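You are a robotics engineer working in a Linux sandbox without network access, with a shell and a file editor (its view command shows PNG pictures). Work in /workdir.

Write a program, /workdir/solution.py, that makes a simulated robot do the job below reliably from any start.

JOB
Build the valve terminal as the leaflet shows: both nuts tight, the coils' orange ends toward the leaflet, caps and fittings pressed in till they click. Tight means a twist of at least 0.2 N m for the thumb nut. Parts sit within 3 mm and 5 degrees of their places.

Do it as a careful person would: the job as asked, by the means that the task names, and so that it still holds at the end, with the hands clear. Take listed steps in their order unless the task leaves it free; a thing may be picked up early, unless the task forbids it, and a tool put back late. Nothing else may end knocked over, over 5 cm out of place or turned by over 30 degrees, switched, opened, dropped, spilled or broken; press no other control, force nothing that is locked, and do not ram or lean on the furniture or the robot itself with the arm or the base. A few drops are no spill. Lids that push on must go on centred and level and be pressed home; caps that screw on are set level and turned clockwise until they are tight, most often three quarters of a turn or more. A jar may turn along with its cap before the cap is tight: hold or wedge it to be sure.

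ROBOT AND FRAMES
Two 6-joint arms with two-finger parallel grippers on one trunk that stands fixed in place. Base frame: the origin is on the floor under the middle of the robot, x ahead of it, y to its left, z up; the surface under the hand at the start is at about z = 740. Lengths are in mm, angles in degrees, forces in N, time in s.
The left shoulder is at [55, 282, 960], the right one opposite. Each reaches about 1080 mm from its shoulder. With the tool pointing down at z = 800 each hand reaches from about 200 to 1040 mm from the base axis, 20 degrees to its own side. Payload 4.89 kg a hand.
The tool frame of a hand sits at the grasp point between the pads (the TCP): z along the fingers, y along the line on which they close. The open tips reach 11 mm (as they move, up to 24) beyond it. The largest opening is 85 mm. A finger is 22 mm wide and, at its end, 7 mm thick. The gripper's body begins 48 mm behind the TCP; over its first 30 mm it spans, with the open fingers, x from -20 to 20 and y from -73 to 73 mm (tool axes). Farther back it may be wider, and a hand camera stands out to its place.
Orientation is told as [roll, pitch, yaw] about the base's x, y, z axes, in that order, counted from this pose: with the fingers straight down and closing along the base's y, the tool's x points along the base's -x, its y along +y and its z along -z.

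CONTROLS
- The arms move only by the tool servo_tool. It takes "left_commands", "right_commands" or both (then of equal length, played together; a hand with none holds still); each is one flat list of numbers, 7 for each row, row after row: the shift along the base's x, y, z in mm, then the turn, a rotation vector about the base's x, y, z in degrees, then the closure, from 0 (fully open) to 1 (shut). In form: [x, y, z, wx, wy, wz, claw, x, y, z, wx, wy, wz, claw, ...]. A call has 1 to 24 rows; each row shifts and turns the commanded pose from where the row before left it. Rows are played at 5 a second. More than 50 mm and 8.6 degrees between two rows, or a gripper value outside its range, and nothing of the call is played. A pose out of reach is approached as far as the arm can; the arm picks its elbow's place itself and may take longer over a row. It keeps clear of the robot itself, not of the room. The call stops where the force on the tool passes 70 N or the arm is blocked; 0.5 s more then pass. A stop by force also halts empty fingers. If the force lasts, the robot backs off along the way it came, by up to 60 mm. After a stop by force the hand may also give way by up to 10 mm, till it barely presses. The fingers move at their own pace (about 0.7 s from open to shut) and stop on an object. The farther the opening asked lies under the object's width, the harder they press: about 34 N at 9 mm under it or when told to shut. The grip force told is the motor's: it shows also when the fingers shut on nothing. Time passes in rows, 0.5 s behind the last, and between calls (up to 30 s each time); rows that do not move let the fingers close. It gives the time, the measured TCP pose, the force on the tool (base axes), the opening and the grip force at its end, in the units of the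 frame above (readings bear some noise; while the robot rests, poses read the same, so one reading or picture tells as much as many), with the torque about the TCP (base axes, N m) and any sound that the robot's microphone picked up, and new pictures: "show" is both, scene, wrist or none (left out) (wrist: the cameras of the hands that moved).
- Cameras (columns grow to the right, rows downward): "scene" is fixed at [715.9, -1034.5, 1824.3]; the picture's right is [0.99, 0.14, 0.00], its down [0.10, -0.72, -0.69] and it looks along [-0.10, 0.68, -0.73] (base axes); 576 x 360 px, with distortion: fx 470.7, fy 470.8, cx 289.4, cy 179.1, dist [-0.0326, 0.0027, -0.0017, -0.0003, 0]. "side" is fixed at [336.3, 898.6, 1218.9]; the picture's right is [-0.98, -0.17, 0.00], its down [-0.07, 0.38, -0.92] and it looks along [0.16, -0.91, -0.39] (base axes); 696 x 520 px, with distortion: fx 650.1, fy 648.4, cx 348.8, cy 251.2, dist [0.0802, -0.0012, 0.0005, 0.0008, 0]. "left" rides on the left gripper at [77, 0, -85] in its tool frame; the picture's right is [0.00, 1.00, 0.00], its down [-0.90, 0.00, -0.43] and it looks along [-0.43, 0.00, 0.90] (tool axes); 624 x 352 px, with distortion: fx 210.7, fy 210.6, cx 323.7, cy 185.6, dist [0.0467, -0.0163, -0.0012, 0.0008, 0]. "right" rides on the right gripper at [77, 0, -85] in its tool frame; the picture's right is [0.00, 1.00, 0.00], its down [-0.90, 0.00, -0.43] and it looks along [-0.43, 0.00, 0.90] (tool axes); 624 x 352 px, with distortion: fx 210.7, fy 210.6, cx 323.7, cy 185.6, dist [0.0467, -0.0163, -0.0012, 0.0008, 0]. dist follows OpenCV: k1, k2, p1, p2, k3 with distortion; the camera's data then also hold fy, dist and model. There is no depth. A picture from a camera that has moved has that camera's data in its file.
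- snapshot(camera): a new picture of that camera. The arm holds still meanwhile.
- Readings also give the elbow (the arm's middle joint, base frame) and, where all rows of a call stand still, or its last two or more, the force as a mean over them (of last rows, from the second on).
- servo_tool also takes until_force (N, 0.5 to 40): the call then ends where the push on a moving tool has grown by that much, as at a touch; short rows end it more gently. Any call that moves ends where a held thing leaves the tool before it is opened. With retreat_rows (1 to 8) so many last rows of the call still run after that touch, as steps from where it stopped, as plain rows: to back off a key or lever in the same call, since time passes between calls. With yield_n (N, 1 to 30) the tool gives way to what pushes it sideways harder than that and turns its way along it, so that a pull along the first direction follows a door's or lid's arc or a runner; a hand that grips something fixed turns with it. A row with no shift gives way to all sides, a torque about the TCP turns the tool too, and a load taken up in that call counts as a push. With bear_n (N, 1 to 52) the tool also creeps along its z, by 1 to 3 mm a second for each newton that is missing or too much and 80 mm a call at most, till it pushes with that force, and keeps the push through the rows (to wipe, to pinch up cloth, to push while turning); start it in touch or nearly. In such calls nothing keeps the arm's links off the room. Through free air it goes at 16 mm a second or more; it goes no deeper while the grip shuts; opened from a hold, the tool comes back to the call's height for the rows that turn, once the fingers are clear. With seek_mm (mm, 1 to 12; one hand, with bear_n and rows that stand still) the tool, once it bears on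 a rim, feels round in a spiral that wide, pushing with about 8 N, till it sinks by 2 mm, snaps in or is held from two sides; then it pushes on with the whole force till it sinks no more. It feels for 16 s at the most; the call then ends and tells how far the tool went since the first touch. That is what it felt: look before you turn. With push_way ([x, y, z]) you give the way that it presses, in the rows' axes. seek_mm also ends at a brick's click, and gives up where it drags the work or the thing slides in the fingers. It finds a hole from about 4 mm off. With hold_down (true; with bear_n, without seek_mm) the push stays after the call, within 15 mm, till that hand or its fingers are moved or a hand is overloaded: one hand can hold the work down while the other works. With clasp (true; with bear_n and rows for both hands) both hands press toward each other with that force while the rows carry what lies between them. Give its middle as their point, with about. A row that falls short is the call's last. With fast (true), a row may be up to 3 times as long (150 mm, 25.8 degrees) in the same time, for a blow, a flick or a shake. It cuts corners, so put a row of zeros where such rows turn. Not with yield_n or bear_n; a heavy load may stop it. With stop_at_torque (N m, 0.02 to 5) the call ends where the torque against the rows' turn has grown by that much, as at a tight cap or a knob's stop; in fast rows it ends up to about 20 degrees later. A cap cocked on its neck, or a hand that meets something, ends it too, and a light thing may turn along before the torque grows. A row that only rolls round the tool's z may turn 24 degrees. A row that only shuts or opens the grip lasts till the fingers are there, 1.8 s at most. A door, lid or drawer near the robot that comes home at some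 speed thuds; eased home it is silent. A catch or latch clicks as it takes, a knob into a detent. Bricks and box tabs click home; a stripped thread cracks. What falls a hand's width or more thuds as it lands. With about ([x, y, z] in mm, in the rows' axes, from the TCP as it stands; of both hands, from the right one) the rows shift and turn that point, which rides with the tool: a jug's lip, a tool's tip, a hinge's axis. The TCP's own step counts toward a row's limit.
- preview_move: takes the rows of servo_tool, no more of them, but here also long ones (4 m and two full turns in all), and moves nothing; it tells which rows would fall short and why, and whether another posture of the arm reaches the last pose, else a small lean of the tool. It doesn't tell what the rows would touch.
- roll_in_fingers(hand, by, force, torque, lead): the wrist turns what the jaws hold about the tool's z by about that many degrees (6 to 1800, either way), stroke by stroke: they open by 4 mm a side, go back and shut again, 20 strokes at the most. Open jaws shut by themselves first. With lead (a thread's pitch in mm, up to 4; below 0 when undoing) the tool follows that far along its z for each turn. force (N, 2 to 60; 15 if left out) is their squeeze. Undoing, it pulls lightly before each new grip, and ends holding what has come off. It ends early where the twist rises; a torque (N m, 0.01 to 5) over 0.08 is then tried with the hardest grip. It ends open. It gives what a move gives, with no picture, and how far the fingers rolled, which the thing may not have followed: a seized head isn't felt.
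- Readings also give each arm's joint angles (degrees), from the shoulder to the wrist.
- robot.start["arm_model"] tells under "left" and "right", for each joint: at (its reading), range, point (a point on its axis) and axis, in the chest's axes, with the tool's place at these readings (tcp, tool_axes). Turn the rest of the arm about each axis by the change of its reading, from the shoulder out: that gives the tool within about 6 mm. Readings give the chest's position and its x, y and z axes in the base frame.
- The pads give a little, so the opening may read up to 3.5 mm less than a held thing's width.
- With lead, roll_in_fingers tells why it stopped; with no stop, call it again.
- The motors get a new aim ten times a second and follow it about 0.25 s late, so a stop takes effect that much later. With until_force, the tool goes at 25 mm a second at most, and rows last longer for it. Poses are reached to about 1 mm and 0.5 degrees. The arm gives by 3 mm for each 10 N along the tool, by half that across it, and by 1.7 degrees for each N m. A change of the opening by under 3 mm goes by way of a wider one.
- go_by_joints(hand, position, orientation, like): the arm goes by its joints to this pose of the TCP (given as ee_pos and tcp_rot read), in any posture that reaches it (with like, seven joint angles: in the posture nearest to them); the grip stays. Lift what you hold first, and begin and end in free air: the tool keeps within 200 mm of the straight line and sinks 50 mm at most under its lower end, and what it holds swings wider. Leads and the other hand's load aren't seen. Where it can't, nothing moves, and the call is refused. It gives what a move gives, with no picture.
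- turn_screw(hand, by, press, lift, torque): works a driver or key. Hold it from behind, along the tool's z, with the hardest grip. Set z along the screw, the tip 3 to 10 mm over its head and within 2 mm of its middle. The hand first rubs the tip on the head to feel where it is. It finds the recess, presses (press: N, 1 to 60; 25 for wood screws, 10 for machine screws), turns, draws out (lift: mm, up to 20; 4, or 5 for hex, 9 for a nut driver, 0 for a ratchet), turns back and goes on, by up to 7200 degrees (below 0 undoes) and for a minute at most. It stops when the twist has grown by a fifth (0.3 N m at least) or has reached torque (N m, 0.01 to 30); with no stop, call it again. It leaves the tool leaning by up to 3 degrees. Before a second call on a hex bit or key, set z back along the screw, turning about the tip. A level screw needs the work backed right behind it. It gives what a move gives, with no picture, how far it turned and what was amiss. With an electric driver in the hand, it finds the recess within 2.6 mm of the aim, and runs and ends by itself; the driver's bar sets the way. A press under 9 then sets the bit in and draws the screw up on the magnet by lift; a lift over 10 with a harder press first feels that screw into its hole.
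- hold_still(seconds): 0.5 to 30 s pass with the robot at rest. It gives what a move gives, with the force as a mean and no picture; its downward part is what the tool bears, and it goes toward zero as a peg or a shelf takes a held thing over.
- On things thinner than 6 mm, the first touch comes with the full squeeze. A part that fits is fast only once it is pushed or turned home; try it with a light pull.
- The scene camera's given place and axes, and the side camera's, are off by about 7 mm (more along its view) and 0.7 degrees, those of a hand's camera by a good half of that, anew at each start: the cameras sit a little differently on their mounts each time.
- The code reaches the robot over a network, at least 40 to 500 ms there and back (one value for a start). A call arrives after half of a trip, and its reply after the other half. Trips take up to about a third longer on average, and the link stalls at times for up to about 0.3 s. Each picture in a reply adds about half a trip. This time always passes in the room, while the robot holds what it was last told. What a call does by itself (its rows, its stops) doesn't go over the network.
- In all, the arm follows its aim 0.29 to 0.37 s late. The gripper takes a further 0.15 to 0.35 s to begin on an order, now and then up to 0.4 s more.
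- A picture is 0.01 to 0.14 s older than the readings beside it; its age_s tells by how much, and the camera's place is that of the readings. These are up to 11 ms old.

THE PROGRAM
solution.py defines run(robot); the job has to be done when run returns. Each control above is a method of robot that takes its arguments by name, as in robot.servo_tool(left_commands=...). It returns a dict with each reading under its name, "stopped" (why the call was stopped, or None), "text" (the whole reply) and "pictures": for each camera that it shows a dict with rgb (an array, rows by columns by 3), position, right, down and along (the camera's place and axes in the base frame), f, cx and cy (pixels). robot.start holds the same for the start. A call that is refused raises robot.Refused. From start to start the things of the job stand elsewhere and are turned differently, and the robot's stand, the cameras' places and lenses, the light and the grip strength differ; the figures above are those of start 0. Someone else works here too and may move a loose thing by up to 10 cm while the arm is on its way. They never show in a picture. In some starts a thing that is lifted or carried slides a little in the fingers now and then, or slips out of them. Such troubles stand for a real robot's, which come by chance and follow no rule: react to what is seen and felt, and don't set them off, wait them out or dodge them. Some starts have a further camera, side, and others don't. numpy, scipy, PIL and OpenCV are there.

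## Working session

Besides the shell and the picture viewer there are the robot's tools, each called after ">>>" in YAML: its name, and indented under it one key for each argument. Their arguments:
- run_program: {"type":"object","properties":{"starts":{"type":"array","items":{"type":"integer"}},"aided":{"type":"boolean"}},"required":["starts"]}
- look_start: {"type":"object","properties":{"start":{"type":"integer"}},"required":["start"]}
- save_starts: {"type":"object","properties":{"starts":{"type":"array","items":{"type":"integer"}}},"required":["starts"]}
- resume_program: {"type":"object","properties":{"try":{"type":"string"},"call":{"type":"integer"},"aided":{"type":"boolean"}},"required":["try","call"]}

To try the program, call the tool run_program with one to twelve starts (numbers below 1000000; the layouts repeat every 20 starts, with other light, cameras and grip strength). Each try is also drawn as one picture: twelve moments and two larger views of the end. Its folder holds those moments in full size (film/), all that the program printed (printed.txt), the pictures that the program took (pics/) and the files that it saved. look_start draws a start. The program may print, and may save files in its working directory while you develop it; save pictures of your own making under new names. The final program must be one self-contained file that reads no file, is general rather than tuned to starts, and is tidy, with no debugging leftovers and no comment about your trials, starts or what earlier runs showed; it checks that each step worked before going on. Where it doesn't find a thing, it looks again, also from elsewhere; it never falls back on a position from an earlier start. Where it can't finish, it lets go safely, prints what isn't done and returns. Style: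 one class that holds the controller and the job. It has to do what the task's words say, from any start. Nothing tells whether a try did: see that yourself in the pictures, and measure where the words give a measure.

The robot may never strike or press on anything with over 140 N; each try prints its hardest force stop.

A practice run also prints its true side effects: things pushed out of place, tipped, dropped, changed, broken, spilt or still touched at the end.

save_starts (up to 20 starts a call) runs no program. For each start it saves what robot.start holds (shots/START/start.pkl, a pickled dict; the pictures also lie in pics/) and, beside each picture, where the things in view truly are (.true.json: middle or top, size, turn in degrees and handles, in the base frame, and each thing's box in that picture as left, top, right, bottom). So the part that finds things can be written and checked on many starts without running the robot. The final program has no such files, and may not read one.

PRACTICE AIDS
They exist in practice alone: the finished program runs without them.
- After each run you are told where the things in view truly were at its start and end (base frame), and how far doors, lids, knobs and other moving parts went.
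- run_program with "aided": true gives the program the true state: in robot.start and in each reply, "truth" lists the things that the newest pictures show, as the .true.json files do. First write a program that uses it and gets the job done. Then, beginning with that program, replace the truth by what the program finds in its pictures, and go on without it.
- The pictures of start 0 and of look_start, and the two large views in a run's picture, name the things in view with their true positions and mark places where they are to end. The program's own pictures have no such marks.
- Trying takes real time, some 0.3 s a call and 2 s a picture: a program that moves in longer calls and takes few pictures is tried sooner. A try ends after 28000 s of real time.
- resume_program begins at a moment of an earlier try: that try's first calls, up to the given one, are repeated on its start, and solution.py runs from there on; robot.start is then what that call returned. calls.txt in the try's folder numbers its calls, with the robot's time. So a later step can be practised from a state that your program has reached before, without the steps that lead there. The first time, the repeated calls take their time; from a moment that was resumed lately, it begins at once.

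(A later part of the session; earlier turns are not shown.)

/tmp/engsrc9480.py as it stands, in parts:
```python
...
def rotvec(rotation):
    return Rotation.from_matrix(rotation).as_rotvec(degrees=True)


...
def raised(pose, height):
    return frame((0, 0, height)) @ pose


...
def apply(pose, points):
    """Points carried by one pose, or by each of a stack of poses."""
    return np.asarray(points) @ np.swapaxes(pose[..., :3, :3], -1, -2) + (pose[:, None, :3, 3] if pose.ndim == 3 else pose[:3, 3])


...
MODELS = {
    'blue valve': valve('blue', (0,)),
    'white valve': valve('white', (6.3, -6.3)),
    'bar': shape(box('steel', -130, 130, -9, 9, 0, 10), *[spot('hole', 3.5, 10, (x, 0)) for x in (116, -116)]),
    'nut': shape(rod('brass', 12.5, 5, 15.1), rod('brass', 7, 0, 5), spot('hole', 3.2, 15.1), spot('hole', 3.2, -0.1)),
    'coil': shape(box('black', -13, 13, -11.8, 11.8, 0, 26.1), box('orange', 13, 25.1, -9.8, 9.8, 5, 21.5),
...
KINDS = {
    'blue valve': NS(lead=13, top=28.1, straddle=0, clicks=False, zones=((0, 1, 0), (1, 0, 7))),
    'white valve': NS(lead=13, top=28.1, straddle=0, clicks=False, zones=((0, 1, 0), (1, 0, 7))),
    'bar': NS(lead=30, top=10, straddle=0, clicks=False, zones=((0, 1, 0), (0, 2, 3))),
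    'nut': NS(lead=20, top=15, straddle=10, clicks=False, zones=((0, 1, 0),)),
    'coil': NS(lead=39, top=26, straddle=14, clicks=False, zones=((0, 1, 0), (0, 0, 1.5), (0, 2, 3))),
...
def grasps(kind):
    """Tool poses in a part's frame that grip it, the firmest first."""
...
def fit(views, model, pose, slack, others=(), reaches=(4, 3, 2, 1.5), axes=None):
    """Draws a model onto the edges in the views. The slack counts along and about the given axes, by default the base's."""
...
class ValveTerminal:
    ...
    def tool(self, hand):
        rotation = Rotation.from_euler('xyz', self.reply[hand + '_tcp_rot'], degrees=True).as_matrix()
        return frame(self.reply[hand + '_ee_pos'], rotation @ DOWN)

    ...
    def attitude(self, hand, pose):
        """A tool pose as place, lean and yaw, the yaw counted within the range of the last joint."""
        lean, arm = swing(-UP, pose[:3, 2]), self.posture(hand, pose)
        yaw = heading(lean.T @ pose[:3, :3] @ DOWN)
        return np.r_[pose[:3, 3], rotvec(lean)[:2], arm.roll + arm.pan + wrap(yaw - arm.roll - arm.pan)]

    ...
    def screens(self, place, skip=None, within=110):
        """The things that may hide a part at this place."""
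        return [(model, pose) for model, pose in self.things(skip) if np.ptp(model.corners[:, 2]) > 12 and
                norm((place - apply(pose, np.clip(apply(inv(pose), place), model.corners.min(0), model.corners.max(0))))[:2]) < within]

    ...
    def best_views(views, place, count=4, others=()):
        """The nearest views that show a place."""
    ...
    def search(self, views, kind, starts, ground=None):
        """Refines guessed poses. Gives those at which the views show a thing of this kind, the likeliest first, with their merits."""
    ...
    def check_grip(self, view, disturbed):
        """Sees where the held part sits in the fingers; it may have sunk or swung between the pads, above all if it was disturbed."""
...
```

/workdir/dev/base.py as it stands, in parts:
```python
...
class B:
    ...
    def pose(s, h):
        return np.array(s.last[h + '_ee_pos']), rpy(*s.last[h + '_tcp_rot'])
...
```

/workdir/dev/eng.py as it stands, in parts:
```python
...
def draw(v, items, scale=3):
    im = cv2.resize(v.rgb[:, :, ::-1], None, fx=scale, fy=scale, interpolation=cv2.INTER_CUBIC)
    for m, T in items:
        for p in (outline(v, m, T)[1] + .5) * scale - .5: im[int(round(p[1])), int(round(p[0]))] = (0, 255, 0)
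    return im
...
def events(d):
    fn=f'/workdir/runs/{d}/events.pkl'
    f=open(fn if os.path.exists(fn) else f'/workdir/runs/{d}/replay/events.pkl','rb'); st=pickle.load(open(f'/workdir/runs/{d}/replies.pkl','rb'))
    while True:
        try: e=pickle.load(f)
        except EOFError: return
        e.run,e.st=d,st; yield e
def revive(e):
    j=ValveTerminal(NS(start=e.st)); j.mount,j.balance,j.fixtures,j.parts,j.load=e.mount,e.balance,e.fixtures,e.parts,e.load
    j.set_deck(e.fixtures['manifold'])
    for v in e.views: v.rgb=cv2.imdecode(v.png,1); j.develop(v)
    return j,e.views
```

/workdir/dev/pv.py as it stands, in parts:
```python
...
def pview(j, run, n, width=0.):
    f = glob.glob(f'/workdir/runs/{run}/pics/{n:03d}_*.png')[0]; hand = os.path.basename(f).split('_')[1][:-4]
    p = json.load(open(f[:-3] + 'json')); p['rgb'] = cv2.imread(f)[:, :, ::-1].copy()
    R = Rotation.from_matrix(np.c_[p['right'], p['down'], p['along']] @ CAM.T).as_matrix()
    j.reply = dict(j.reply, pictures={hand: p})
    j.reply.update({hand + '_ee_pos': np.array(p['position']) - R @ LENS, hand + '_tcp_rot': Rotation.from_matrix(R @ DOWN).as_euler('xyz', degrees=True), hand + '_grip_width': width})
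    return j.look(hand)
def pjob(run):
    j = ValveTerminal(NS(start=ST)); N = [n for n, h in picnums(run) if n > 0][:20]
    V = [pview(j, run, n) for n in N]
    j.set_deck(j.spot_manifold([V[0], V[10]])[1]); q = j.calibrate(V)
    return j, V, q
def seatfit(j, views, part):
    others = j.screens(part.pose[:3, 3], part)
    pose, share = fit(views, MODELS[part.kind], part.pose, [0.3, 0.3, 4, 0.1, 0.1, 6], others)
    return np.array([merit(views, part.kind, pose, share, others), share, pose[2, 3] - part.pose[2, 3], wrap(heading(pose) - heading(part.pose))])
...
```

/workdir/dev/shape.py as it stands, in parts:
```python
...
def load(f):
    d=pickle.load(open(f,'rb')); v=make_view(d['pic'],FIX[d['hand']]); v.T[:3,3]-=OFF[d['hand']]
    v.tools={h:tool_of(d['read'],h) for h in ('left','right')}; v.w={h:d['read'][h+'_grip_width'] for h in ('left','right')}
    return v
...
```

```bash
cd /workdir && cat > dev/t28.py <<'EOF'
import pickle, glob, numpy as np, collections
np.set_printoptions(precision=2, suppress=True, linewidth=200)
R = [r for f in sorted(glob.glob('/workdir/tmp/seat_*.pkl')) for r in pickle.load(open(f, 'rb'))]
G = collections.defaultdict(list)
for r in R: G[r[2], r[3]].append(r)
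for k in sorted(G):
    a = np.array([r[4:] for r in G[k]]); ok = ~np.isnan(a[:, 0])
    print(k, len(a), (~ok).sum(), 'merit', np.percentile(a[ok, 0], [0, 2, 10, 50]), 'share', np.percentile(a[ok, 1], [0, 2, 10, 50]), 'rise', np.percentile(a[ok, 2], [0, 2, 98, 100]))
for r in R:
    if r[2] != 'one' and (r[4] < .27 or abs(r[6]) > 2.5): print(r[:4], np.array(r[4:]))
EOF
python3 dev/t28.py; for r in runs/02[23]_*; do grep -h "in hand" $r/log.txt | sed "s|^|$r |"; done > tmp/inhand.txt; python3 - <<'EOF'
import re, collections, numpy as np
G=collections.defaultdict(list)
for l in open('/workdir/tmp/inhand.txt'):
    m=re.search(r'in hand ([a-z ]+?) ([-\d.]+) ([-\d.]+) ',l); G[m[1]].append((float(m[3]),l.strip()))
for k,v in G.items():
    print(k,len(v),np.percentile([x[0] for x in v],[0,2,10,50]).round(2)); [print('    ',x[1]) for x in sorted(v)[:4]]
EOF
```

```text
('audit', 'bar') 12 0 merit [0.57 0.59 0.67 0.7 ] share [0.45 0.46 0.51 0.57] rise [-1.5  -1.47 -0.63 -0.61]
('audit', 'blue valve') 24 0 merit [0.16 0.17 0.18 0.22] share [0.46 0.47 0.51 0.55] rise [-0.32 -0.32  0.3   0.32]
('audit', 'cap') 48 0 merit [0.59 0.6  0.66 0.73] share [0.34 0.35 0.41 0.48] rise [-0.39 -0.32  0.59  0.62]
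('audit', 'coil') 48 0 merit [0.56 0.6  0.62 0.67] share [0.48 0.51 0.53 0.58] rise [-0.68 -0.57  0.17  0.25]
('audit', 'gauge') 12 0 merit [0.52 0.53 0.55 0.59] share [0.55 0.55 0.57 0.58] rise [0.94 0.97 1.37 1.39]
('audit', 'green fitting') 12 0 merit [0.44 0.46 0.51 0.56] share [0.51 0.52 0.53 0.6 ] rise [0.13 0.17 1.68 1.68]
('audit', 'nut') 24 0 merit [0.62 0.62 0.63 0.69] share [0.46 0.46 0.47 0.55] rise [-0.26 -0.24  0.54  0.58]
('audit', 'silencer') 24 0 merit [0.42 0.43 0.45 0.59] share [0.62 0.62 0.64 0.67] rise [1.02 1.04 1.66 1.73]
('audit', 'white valve') 24 0 merit [0.27 0.29 0.33 0.39] share [0.45 0.46 0.49 0.52] rise [-0.08 -0.06  0.56  0.71]
('one', 'bar') 22 0 merit [0.29 0.41 0.6  0.82] share [0.72 0.72 0.75 0.78] rise [-4.11 -3.5  -0.32 -0.19]
('one', 'blue valve') 46 0 merit [0.21 0.3  0.64 0.77] share [0.49 0.57 0.66 0.74] rise [-1.82 -1.39  0.37  0.48]
('one', 'cap') 48 0 merit [0.36 0.46 0.53 0.64] share [0.28 0.31 0.34 0.47] rise [-0.85 -0.78  3.    4.79]
('one', 'coil') 79 0 merit [0.47 0.51 0.57 0.77] share [0.42 0.45 0.55 0.67] rise [-1.6  -1.38  1.82  2.31]
('one', 'gauge') 12 0 merit [0.46 0.47 0.52 0.59] share [0.55 0.56 0.59 0.6 ] rise [-0.17 -0.15  0.87  0.88]
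('one', 'green fitting') 12 0 merit [0.4  0.41 0.45 0.5 ] share [0.38 0.4  0.47 0.63] rise [-1.82 -1.45  2.26  2.26]
('one', 'nut') 85 0 merit [0.08 0.45 0.62 0.71] share [0.21 0.47 0.5  0.61] rise [-0.36 -0.25  1.55  2.39]
('one', 'silencer') 24 0 merit [0.17 0.18 0.2  0.72] share [0.58 0.6  0.65 0.68] rise [0.28 0.42 2.23 2.25]
('one', 'white valve') 48 0 merit [0.39 0.41 0.48 0.55] share [0.51 0.53 0.56 0.65] rise [-1.17 -1.04  0.96  1.  ]
('survey', 'bar') 84 0 merit [0.5  0.61 0.66 0.72] share [0.45 0.47 0.51 0.56] rise [-2.22 -1.68  0.25  0.54]
('survey', 'blue valve') 244 0 merit [0.12 0.13 0.15 0.33] share [0.4  0.41 0.49 0.59] rise [-1.28 -1.23  0.23  0.59]
('survey', 'cap') 32 0 merit [0.64 0.65 0.66 0.74] share [0.37 0.38 0.39 0.47] rise [-0.03 -0.03  3.2   3.2 ]
('survey', 'coil') 130 0 merit [0.5  0.53 0.55 0.65] share [0.39 0.43 0.45 0.5 ] rise [-1.03 -1.    1.35  1.54]
('survey', 'nut') 124 0 merit [0.12 0.12 0.2  0.42] share [0.43 0.46 0.48 0.54] rise [-0.64 -0.46  0.56  1.9 ]
('survey', 'silencer') 8 0 merit [0.41 0.41 0.41 0.55] share [0.64 0.64 0.64 0.65] rise [1.18 1.18 1.53 1.53]
('survey', 'white valve') 294 0 merit [0.23 0.33 0.38 0.46] share [0.43 0.45 0.47 0.6 ] rise [-0.81 -0.65  0.48  0.55]
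('022_start11', 311, 'survey', 'blue valve') [ 0.13  0.52  0.07 -0.72]
('022_start11', 311, 'survey', 'nut') [0.25 0.56 0.1  0.83]
('022_start11', 372, 'survey', 'blue valve') [ 0.12  0.52  0.23 -0.8 ]
('022_start11', 372, 'survey', 'blue valve') [ 0.21  0.49 -0.71  0.19]
('022_start11', 395, 'survey', 'blue valve') [ 0.16  0.51  0.08 -0.78]
('022_start11', 395, 'survey', 'blue valve') [ 0.16  0.4  -1.23  0.05]
('022_start11', 418, 'survey', 'blue valve') [ 0.18  0.49  0.01 -0.81]
('022_start11', 418, 'survey', 'blue valve') [ 0.16  0.4  -1.23  0.05]
('022_start11', 442, 'survey', 'blue valve') [ 0.13  0.5   0.08 -0.84]
('022_start11', 442, 'survey', 'blue valve') [ 0.14  0.4  -0.05  0.18]
('022_start11', 442, 'survey', 'nut') [0.26 0.58 0.07 0.06]
('022_start11', 465, 'survey', 'blue valve') [ 0.25  0.48 -0.61 -0.79]
('022_start11', 465, 'survey', 'blue valve') [0.15 0.42 0.02 0.1 ]
('022_start11', 488, 'survey', 'blue valve') [ 0.24  0.47 -0.47 -0.8 ]
('022_start11', 488, 'survey', 'blue valve') [ 0.14  0.42 -0.55  0.03]
('022_start11', 512, 'survey', 'blue valve') [ 0.13  0.52  0.12 -0.84]
('022_start11', 512, 'survey', 'blue valve') [ 0.15  0.41 -0.38  0.21]
('022_start11', 512, 'survey', 'nut') [0.25 0.53 0.18 1.14]
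('022_start11', 535, 'survey', 'blue valve') [0.15 0.41 0.04 0.22]
('022_start11', 558, 'survey', 'blue valve') [ 0.2   0.48 -1.12 -0.79]
('022_start11', 558, 'survey', 'blue valve') [0.15 0.41 0.04 0.22]
('022_start11', 582, 'survey', 'blue valve') [ 0.13  0.51  0.28 -0.85]
('022_start11', 582, 'survey', 'blue valve') [ 0.15  0.42 -0.36  0.19]
('022_start11', 605, 'survey', 'blue valve') [ 0.13  0.51  0.28 -0.85]
('022_start11', 605, 'survey', 'blue valve') [ 0.15  0.43 -0.58  0.17]
('022_start11', 628, 'survey', 'blue valve') [ 0.16  0.49 -0.4  -0.67]
('022_start11', 628, 'survey', 'blue valve') [ 0.15  0.43 -0.58  0.17]
('022_start11', 652, 'survey', 'blue valve') [ 0.14  0.52  0.24 -0.8 ]
('022_start11', 652, 'survey', 'blue valve') [ 0.15  0.42 -0.46  0.33]
('022_start11', 652, 'survey', 'nut') [0.22 0.52 0.07 1.82]
('022_start11', 675, 'survey', 'blue valve') [ 0.19  0.53 -0.1  -0.79]
('022_start11', 675, 'survey', 'blue valve') [ 0.15  0.41 -0.53  0.16]
('022_start11', 698, 'survey', 'blue valve') [ 0.25  0.52 -0.13 -0.71]
('022_start11', 698, 'survey', 'blue valve') [ 0.15  0.41 -0.53  0.16]
('022_start31', 470, 'survey', 'nut') [ 0.21  0.59 -0.31 -0.31]
('022_start31', 475, 'survey', 'nut') [ 0.21  0.59 -0.31 -0.31]
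('022_start60', 553, 'survey', 'nut') [0.16 0.55 0.05 2.66]
('022_start60', 558, 'survey', 'nut') [0.16 0.55 0.05 2.66]
('022_start60', 594, 'survey', 'nut') [0.2  0.57 0.19 1.8 ]
('022_start60', 717, 'survey', 'blue valve') [0.17 0.51 0.1  0.22]
('022_start60', 717, 'survey', 'nut') [ 0.17  0.57 -0.14  0.41]
('022_start60', 722, 'survey', 'blue valve') [0.17 0.51 0.1  0.22]
('022_start60', 722, 'survey', 'nut') [ 0.17  0.57 -0.14  0.41]
('022_start60', 810, 'survey', 'blue valve') [0.17 0.48 0.23 0.39]
('022_start60', 815, 'survey', 'blue valve') [0.17 0.48 0.23 0.39]
('022_start60', 869, 'survey', 'blue valve') [ 0.16  0.46 -0.18  0.35]
('022_start60', 869, 'survey', 'nut') [0.22 0.49 0.25 2.3 ]
('022_start60', 874, 'survey', 'blue valve') [ 0.16  0.46 -0.18  0.35]
('022_start61', 515, 'survey', 'blue valve') [0.19 0.53 0.16 0.01]
('022_start61', 519, 'survey', 'blue valve') [0.19 0.53 0.16 0.01]
('022_start62', 400, 'survey', 'blue valve') [ 0.25  0.55 -0.55  1.62]
('022_start62', 409, 'survey', 'blue valve') [ 0.25  0.55 -0.55  1.62]
('022_start62', 409, 'survey', 'blue valve') [ 0.22  0.53 -0.7   0.54]
('022_start62', 498, 'survey', 'blue valve') [ 0.24  0.54 -0.65  1.59]
('022_start62', 498, 'survey', 'blue valve') [ 0.21  0.52 -0.42  0.52]
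('022_start62', 498, 'survey', 'nut') [ 0.2   0.47 -0.03  0.71]
('022_start62', 507, 'survey', 'blue valve') [ 0.24  0.54 -0.65  1.59]
('022_start62', 507, 'survey', 'blue valve') [ 0.16  0.51 -0.38  0.56]
('022_start62', 507, 'survey', 'nut') [ 0.2   0.47 -0.03  0.71]
('022_start62', 536, 'survey', 'blue valve') [ 0.26  0.56 -0.38  1.66]
('022_start62', 536, 'survey', 'blue valve') [ 0.21  0.53 -0.67  0.46]
('022_start62', 536, 'survey', 'nut') [0.23 0.5  0.03 0.66]
('022_start62', 545, 'survey', 'blue valve') [ 0.26  0.56 -0.38  1.66]
('022_start62', 545, 'survey', 'blue valve') [ 0.21  0.53 -0.67  0.46]
('022_start62', 545, 'survey', 'nut') [0.23 0.5  0.03 0.66]
('022_start62', 568, 'survey', 'blue valve') [ 0.17  0.52 -1.28  0.41]
('022_start62', 580, 'survey', 'blue valve') [ 0.17  0.52 -1.28  0.41]
('022_start62', 603, 'survey', 'blue valve') [ 0.17  0.52 -1.28  0.41]
('022_start62', 615, 'survey', 'blue valve') [ 0.17  0.52 -1.28  0.41]
('022_start63', 455, 'survey', 'blue valve') [ 0.2   0.56 -0.25  0.14]
('022_start63', 463, 'survey', 'blue valve') [ 0.2   0.56 -0.25  0.14]
('022_start64', 290, 'survey', 'nut') [0.26 0.56 0.05 2.17]
('022_start64', 408, 'survey', 'blue valve') [ 0.15  0.48  0.13 -0.98]
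('022_start64', 408, 'survey', 'nut') [0.21 0.57 0.05 1.05]
('022_start64', 413, 'survey', 'blue valve') [ 0.18  0.51 -0.2  -1.12]
('022_start64', 413, 'survey', 'blue valve') [ 0.27  0.53 -0.21  0.5 ]
('022_start64', 469, 'survey', 'blue valve') [ 0.16  0.48  0.14 -1.01]
('022_start65', 332, 'survey', 'nut') [0.12 0.5  0.01 1.46]
('022_start65', 337, 'survey', 'nut') [0.12 0.5  0.01 1.46]
('022_start65', 461, 'survey', 'nut') [ 0.13  0.53 -0.15  1.32]
('022_start65', 560, 'survey', 'blue valve') [ 0.18  0.51 -0.41  0.01]
('022_start65', 560, 'survey', 'nut') [ 0.13  0.52 -0.01  0.82]
('022_start65', 590, 'survey', 'blue valve') [ 0.21  0.53 -0.24 -0.05]
('022_start65', 590, 'survey', 'nut') [ 0.13  0.54 -0.05  1.25]
('022_start65', 595, 'survey', 'blue valve') [ 0.21  0.53 -0.24 -0.05]
('022_start65', 595, 'survey', 'nut') [ 0.13  0.54 -0.05  1.25]
('022_start65', 624, 'survey', 'blue valve') [ 0.18  0.54 -0.37 -0.16]
('022_start65', 624, 'survey', 'nut') [0.12 0.54 0.13 0.21]
('022_start65', 629, 'survey', 'blue valve') [ 0.18  0.54 -0.37 -0.16]
('022_start65', 629, 'survey', 'nut') [0.12 0.54 0.13 0.21]
('022_start66', 386, 'survey', 'nut') [ 0.26  0.56 -0.03  3.9 ]
('022_start66', 427, 'survey', 'blue valve') [ 0.24  0.57 -0.76 -0.23]
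('022_start66', 497, 'survey', 'blue valve') [ 0.18  0.53 -0.19  0.17]
('022_start67', 393, 'survey', 'blue valve') [ 0.21  0.55 -0.27 -0.53]
('022_start67', 393, 'survey', 'white valve') [ 0.23  0.47 -0.37  0.15]
('022_start67', 397, 'survey', 'blue valve') [ 0.2   0.54 -0.39 -0.46]
('022_start67', 452, 'survey', 'blue valve') [ 0.2   0.55 -0.33 -0.48]
('022_start67', 457, 'survey', 'blue valve') [ 0.2   0.55 -0.33 -0.48]
('023_start101', 416, 'audit', 'blue valve') [ 0.2   0.61 -0.25 -0.46]
('023_start101', 416, 'audit', 'blue valve') [ 0.25  0.56  0.11 -0.16]
('023_start102', 465, 'audit', 'blue valve') [ 0.23  0.56 -0.   -0.23]
('023_start105', 430, 'audit', 'blue valve') [ 0.22  0.6  -0.12 -0.27]
('023_start105', 430, 'audit', 'blue valve') [ 0.25  0.56  0.11 -0.01]
('023_start108', 475, 'audit', 'blue valve') [ 0.21  0.56 -0.11 -0.15]
('023_start108', 475, 'audit', 'blue valve') [0.25 0.51 0.12 0.21]
('023_start109', 452, 'audit', 'blue valve') [ 0.19  0.55 -0.02 -0.1 ]
('023_start109', 452, 'audit', 'blue valve') [ 0.25  0.56  0.06 -0.42]
('023_start111', 443, 'audit', 'blue valve') [ 0.18  0.52 -0.19 -0.28]
('023_start111', 443, 'audit', 'blue valve') [ 0.2   0.53 -0.04 -0.36]
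('023_start112', 548, 'survey', 'blue valve') [0.17 0.55 0.59 0.22]
('023_start112', 548, 'survey', 'blue valve') [ 0.24  0.52 -0.38 -0.38]
('023_start112', 548, 'survey', 'nut') [ 0.22  0.55 -0.01  0.81]
('023_start112', 548, 'survey', 'cap') [ 0.72  0.45  2.51 -0.67]
('023_start112', 553, 'survey', 'blue valve') [0.17 0.55 0.59 0.22]
('023_start112', 553, 'survey', 'blue valve') [ 0.24  0.52 -0.38 -0.38]
('023_start112', 553, 'survey', 'cap') [ 0.72  0.45  2.51 -0.67]
('023_start112', 624, 'audit', 'blue valve') [ 0.2   0.51 -0.31  0.15]
('023_start112', 624, 'audit', 'blue valve') [ 0.22  0.56 -0.32 -0.31]
('023_start113', 512, 'audit', 'blue valve') [ 0.16  0.53 -0.14 -0.22]
('023_start113', 512, 'audit', 'blue valve') [ 0.22  0.54 -0.11  0.2 ]
('023_start115', 476, 'audit', 'blue valve') [ 0.18  0.56 -0.26  0.08]
('023_start115', 476, 'audit', 'blue valve') [0.24 0.58 0.13 0.2 ]
('023_start117', 480, 'survey', 'blue valve') [ 0.14  0.58 -0.61  0.41]
('023_start117', 480, 'survey', 'blue valve') [ 0.25  0.56 -0.4   0.05]
('023_start117', 480, 'survey', 'cap') [ 0.73  0.46  2.74 -1.45]
('023_start117', 480, 'survey', 'cap') [ 0.64  0.37  2.87 -0.83]
('023_start117', 489, 'survey', 'blue valve') [ 0.14  0.58 -0.61  0.41]
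('023_start117', 489, 'survey', 'blue valve') [ 0.25  0.56 -0.4   0.05]
('023_start117', 489, 'survey', 'cap') [ 0.73  0.46  2.74 -1.45]
('023_start117', 537, 'survey', 'blue valve') [ 0.14  0.6  -0.3   0.45]
('023_start117', 537, 'survey', 'blue valve') [ 0.22  0.59 -0.35  0.13]
('023_start117', 537, 'survey', 'cap') [ 0.75  0.48  3.15 -0.61]
('023_start117', 546, 'survey', 'blue valve') [ 0.14  0.6  -0.3   0.45]
('023_start117', 546, 'survey', 'blue valve') [ 0.18  0.54 -0.09  0.2 ]
('023_start117', 546, 'survey', 'cap') [ 0.75  0.48  3.15 -0.61]
('023_start117', 606, 'survey', 'blue valve') [ 0.13  0.55 -0.32  0.49]
('023_start117', 606, 'survey', 'blue valve') [ 0.22  0.55 -0.56  0.11]
('023_start117', 606, 'survey', 'cap') [ 0.75  0.47  2.91 -2.91]
('023_start117', 606, 'survey', 'cap') [ 0.66  0.39  3.2  -1.17]
('023_start117', 616, 'survey', 'blue valve') [ 0.18  0.53 -0.26  0.43]
('023_start117', 616, 'survey', 'blue valve') [ 0.22  0.55 -0.56  0.11]
('023_start117', 616, 'survey', 'cap') [ 0.75  0.47  2.91 -2.91]
('023_start117', 616, 'survey', 'cap') [ 0.66  0.39  3.2  -1.17]
('023_start117', 732, 'audit', 'blue valve') [ 0.18  0.56 -0.16  0.2 ]
('023_start118', 500, 'audit', 'blue valve') [0.21 0.47 0.08 0.18]
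('023_start118', 500, 'audit', 'blue valve') [ 0.22  0.46  0.29 -0.59]
('023_start119', 423, 'audit', 'blue valve') [ 0.17  0.53 -0.17 -0.66]
('023_start119', 423, 'audit', 'blue valve') [0.23 0.54 0.08 0.03]
blue valve 48 [0.44 0.46 0.61 0.75]
     runs/023_start102 [91 806] in hand blue valve 0.44 0.44 [-0.7  0.2  0. ] -0.2
     runs/022_start62 [248 3571] in hand blue valve 0.46 0.46 [-0.7  0.1  0.1] 0.2
     runs/023_start117 [130 1064] in hand blue valve 0.56 0.56 [-0.6  0.1 -0. ] 0.0
     runs/022_start60 [410 3578] in hand blue valve 0.59 0.59 [-0.1 -0.2 -0. ] -0.2
white valve 56 [0.4  0.44 0.5  0.61]
     runs/023_start113 [76 742] in hand white valve 0.36 0.4 [ 0.6 -0.   2.4] -4.1
     runs/022_start60 [390 3541] in hand white valve 0.44 0.44 [0.2 0.2 0.1] 0.1
     runs/022_start66 [118 1215] in hand white valve 0.46 0.46 [ 0.4  0.3 -0. ] 0.0
     runs/022_start62 [228 3525] in hand white valve 0.49 0.49 [0.3 0.1 0.1] 0.1
bar 23 [0.49 0.49 0.8  0.96]
     runs/022_start67 [158 1344] in hand bar 0.49 0.49 [0.  0.1 0.1] -0.3
     runs/023_start112 [156 1111] in hand bar 0.5 0.5 [-0.1  0.3  0. ] -0.2
     runs/022_start63 [211 2389] in hand bar 0.8 0.8 [0.  0.2 0.1] -0.4
     runs/022_start11 [104 600] in hand bar 0.81 0.81 [0.  0.  0.1] -0.2
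nut 46 [0.24 0.35 0.46 0.78]
     runs/022_start65 [367 4191] in hand nut 0.24 0.24 [-0.8  0.3 -0. ] 0.0
     runs/022_start61 [359 3952] in hand nut 0.36 0.36 [1.7 0.1 0.1] -0.1
     runs/022_start66 [220 2154] in hand nut 0.38 0.38 [ 0.   0.1 -0. ] 0.0
     runs/022_start61 [304 3425] in hand nut 0.44 0.44 [0.2 0.1 0. ] 0.0
coil 86 [0.34 0.42 0.5  0.7 ]
     runs/022_start11 [335 2090] in hand coil 0.34 0.34 [-0.   0.2 -0.1] -0.2
     runs/022_start60 [731 5007] in hand coil 0.41 0.41 [-0.  -0.1  0. ] -0.1
     runs/022_start60 [826 5324] in hand coil 0.29 0.42 [ 2.4 -0.   1.1] -0.3
     runs/022_start65 [637 5427] in hand coil 0.42 0.42 [-0.   0.1 -0. ] 0.1
cap 48 [0.33 0.35 0.48 0.59]
     runs/023_start113 [354 1356] in hand cap 0.33 0.33 [0.5 0.1 0. ] -0.0
     runs/023_start109 [321 1046] in hand cap 0.35 0.35 [-0.   0.1  0. ] 0.0
     runs/023_start102 [320 1339] in hand cap 0.41 0.41 [0.4 0.1 0. ] -0.0
     runs/023_start119 [310 1237] in hand cap 0.45 0.45 [0.2 0.1 0. ] 0.0
silencer 27 [0.4  0.42 0.47 0.73]
     runs/023_start109 [395 1183] in hand silencer 0.4 0.4 [-0.4  0.2 -0. ] 0.0
     runs/023_start115 [402 1391] in hand silencer 0.43 0.43 [-0.4  0.2  0. ] -0.1
     runs/023_start118 [406 1396] in hand silencer 0.45 0.45 [-0.6  0.1 -0. ] -0.0
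     runs/023_start102 [403 1452] in hand silencer 0.48 0.48 [-0.5  0.1 -0. ] -0.0
gauge 13 [0.5  0.51 0.56 0.62]
     runs/023_start101 [380 1311] in hand gauge 0.5 0.5 [-0.1  0.3 -0. ] -0.0
     runs/023_start111 [407 1331] in hand gauge 0.55 0.55 [-0.6  0.2  0. ] 0.1
     runs/023_start109 [416 1213] in hand gauge 0.58 0.58 [-0.5  0.2 -0. ] -0.0
     runs/023_start105 [398 1158] in hand gauge 0.59 0.59 [-0.2  0.2  0. ] 0.0
green fitting 12 [0.45 0.45 0.48 0.59]
     runs/023_start105 [415 1180] in hand green fitting 0.45 0.45 [-0.1  0.2 -0. ] 0.1
     runs/023_start118 [452 1445] in hand green fitting 0.47 0.47 [-0.3  0.2  0. ] -0.0
     runs/023_start102 [445 1501] in hand green fitting 0.54 0.54 [0.  0.3 0. ] -0.0
     runs/023_start119 [410 1390] in hand green fitting 0.54 0.54 [-0.5  0.3 -0. ] 0.0
```

```bash
cd /workdir && cat > dev/t29.py <<'EOF'
exec(open('/workdir/dev/pv.py').read())
import collections
G = collections.defaultdict(list)
for run in sys.argv[1:]:
    last = None
    for e in events(run):
        k = sum(p.seated for p in e.parts)
        if e.tag == 'find_parts' and k != last:
            last = k; j, V = revive(e)
            for p in j.parts[k:k + 2]:
                old, p.pose = p.pose, j.deck @ p.seat
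                near = j.best_views(V, apply(p.pose, (0, 0, KINDS[p.kind].top)), 4, j.screens(p.pose[:3, 3], p))
                r = seatfit(j, near, p); G[p.kind].append(r[:2].round(2)); p.pose = old
for k, v in G.items(): print(k, len(v), *sorted(v, key=lambda r: -r[1])[:7])
EOF
cat > dev/t30.py <<'EOF'
exec(open('/workdir/dev/pv.py').read())
# in-hand merit of the swung valve of 204 (picture 179) and of the good tube grip of 206 (picture 300), for the best-fitting planned grasp
for run, n in (('024_start204', 179), ('024_start206', 300)):
    j, V, q = pjob(run); v = pview(j, run, n, 8.); goal = raised(j.deck @ j.parts[3].seat, 18)
    g = min(grasps('blue valve'), key=lambda g: norm((goal @ g.tool - v.tool)[:3, 3]) + norm(rotvec((goal @ g.tool)[:3, :3].T @ v.tool[:3, :3])))
    print(run, g.width, round(g.cost, 1), j.attitude(v.hand, v.tool).round(), (goal @ g.tool - v.tool)[:3, 3].round(1), g.tool[:3, 3].round(1))
    j.load = NS(hand=v.hand, part=j.parts[3], grip=inv(g.tool), width=8); j.note = print
    j.check_grip(v, False); pose = v.tool @ j.load.grip
    print(fit([v], MODELS['blue valve'], pose, [.01] * 6)[1])
    cv2.imwrite(f'tmp/h{n}.png', draw(v, [(MODELS['blue valve'], pose)], 2)[100:600, 350:1000])
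cv2.imwrite('tmp/a.png', np.hstack([cv2.imread('tmp/h179.png'), cv2.imread('tmp/h300.png')]))
EOF
export OMP_NUM_THREADS=1 OPENBLAS_NUM_THREADS=1; python3 dev/t30.py & python3 dev/t29.py $(ls runs | grep '^02[23]_'); wait
```

```text
024_start204 9.001666666666665 8.5 [ 576. -219.  854.  -45.   -0.   90.] [-2.7 -0.5  0.8] [26.  14.5 72.8]
in hand blue valve 0.18 0.18 [-0.3  0.  -0. ] 0.1
0.09299198128998301
024_start206 9.001666666666665 7.9 [ 624. -151.  844.   45.    0.   90.] [0.2 1.4 0.2] [ 26.  -13.8  63.6]
in hand blue valve 0.78 0.78 [0.5 0.2 0.3] -0.1
0.6931203885462004
blue valve 37 [0.01 0.29] [0.   0.25] [0.   0.25] [0.   0.25] [0.01 0.22] [0.   0.22] [0.   0.21]
white valve 29 [0.15 0.24] [0.11 0.19] [0.18 0.19] [0.1  0.18] [0.1  0.18] [0.11 0.18] [0.15 0.17]
coil 30 [0.73 0.51] [0.   0.21] [0.01 0.2 ] [0.   0.19] [0.   0.19] [0.   0.19] [0.   0.19]
cap 4 [0.   0.14] [0.   0.13] [0.   0.12] [0.   0.08]
bar 10 [0.03 0.1 ] [0.02 0.1 ] [0.03 0.1 ] [0.02 0.1 ] [0.03 0.1 ] [0.01 0.1 ] [0.02 0.1 ]
nut 20 [0.08 0.18] [0.   0.15] [0.   0.15] [0.01 0.14] [0.   0.14] [0.   0.14] [0.   0.13]
silencer 2 [0.   0.15] [0.   0.15]
gauge 2 [0.07 0.12] [0.07 0.1 ]
```

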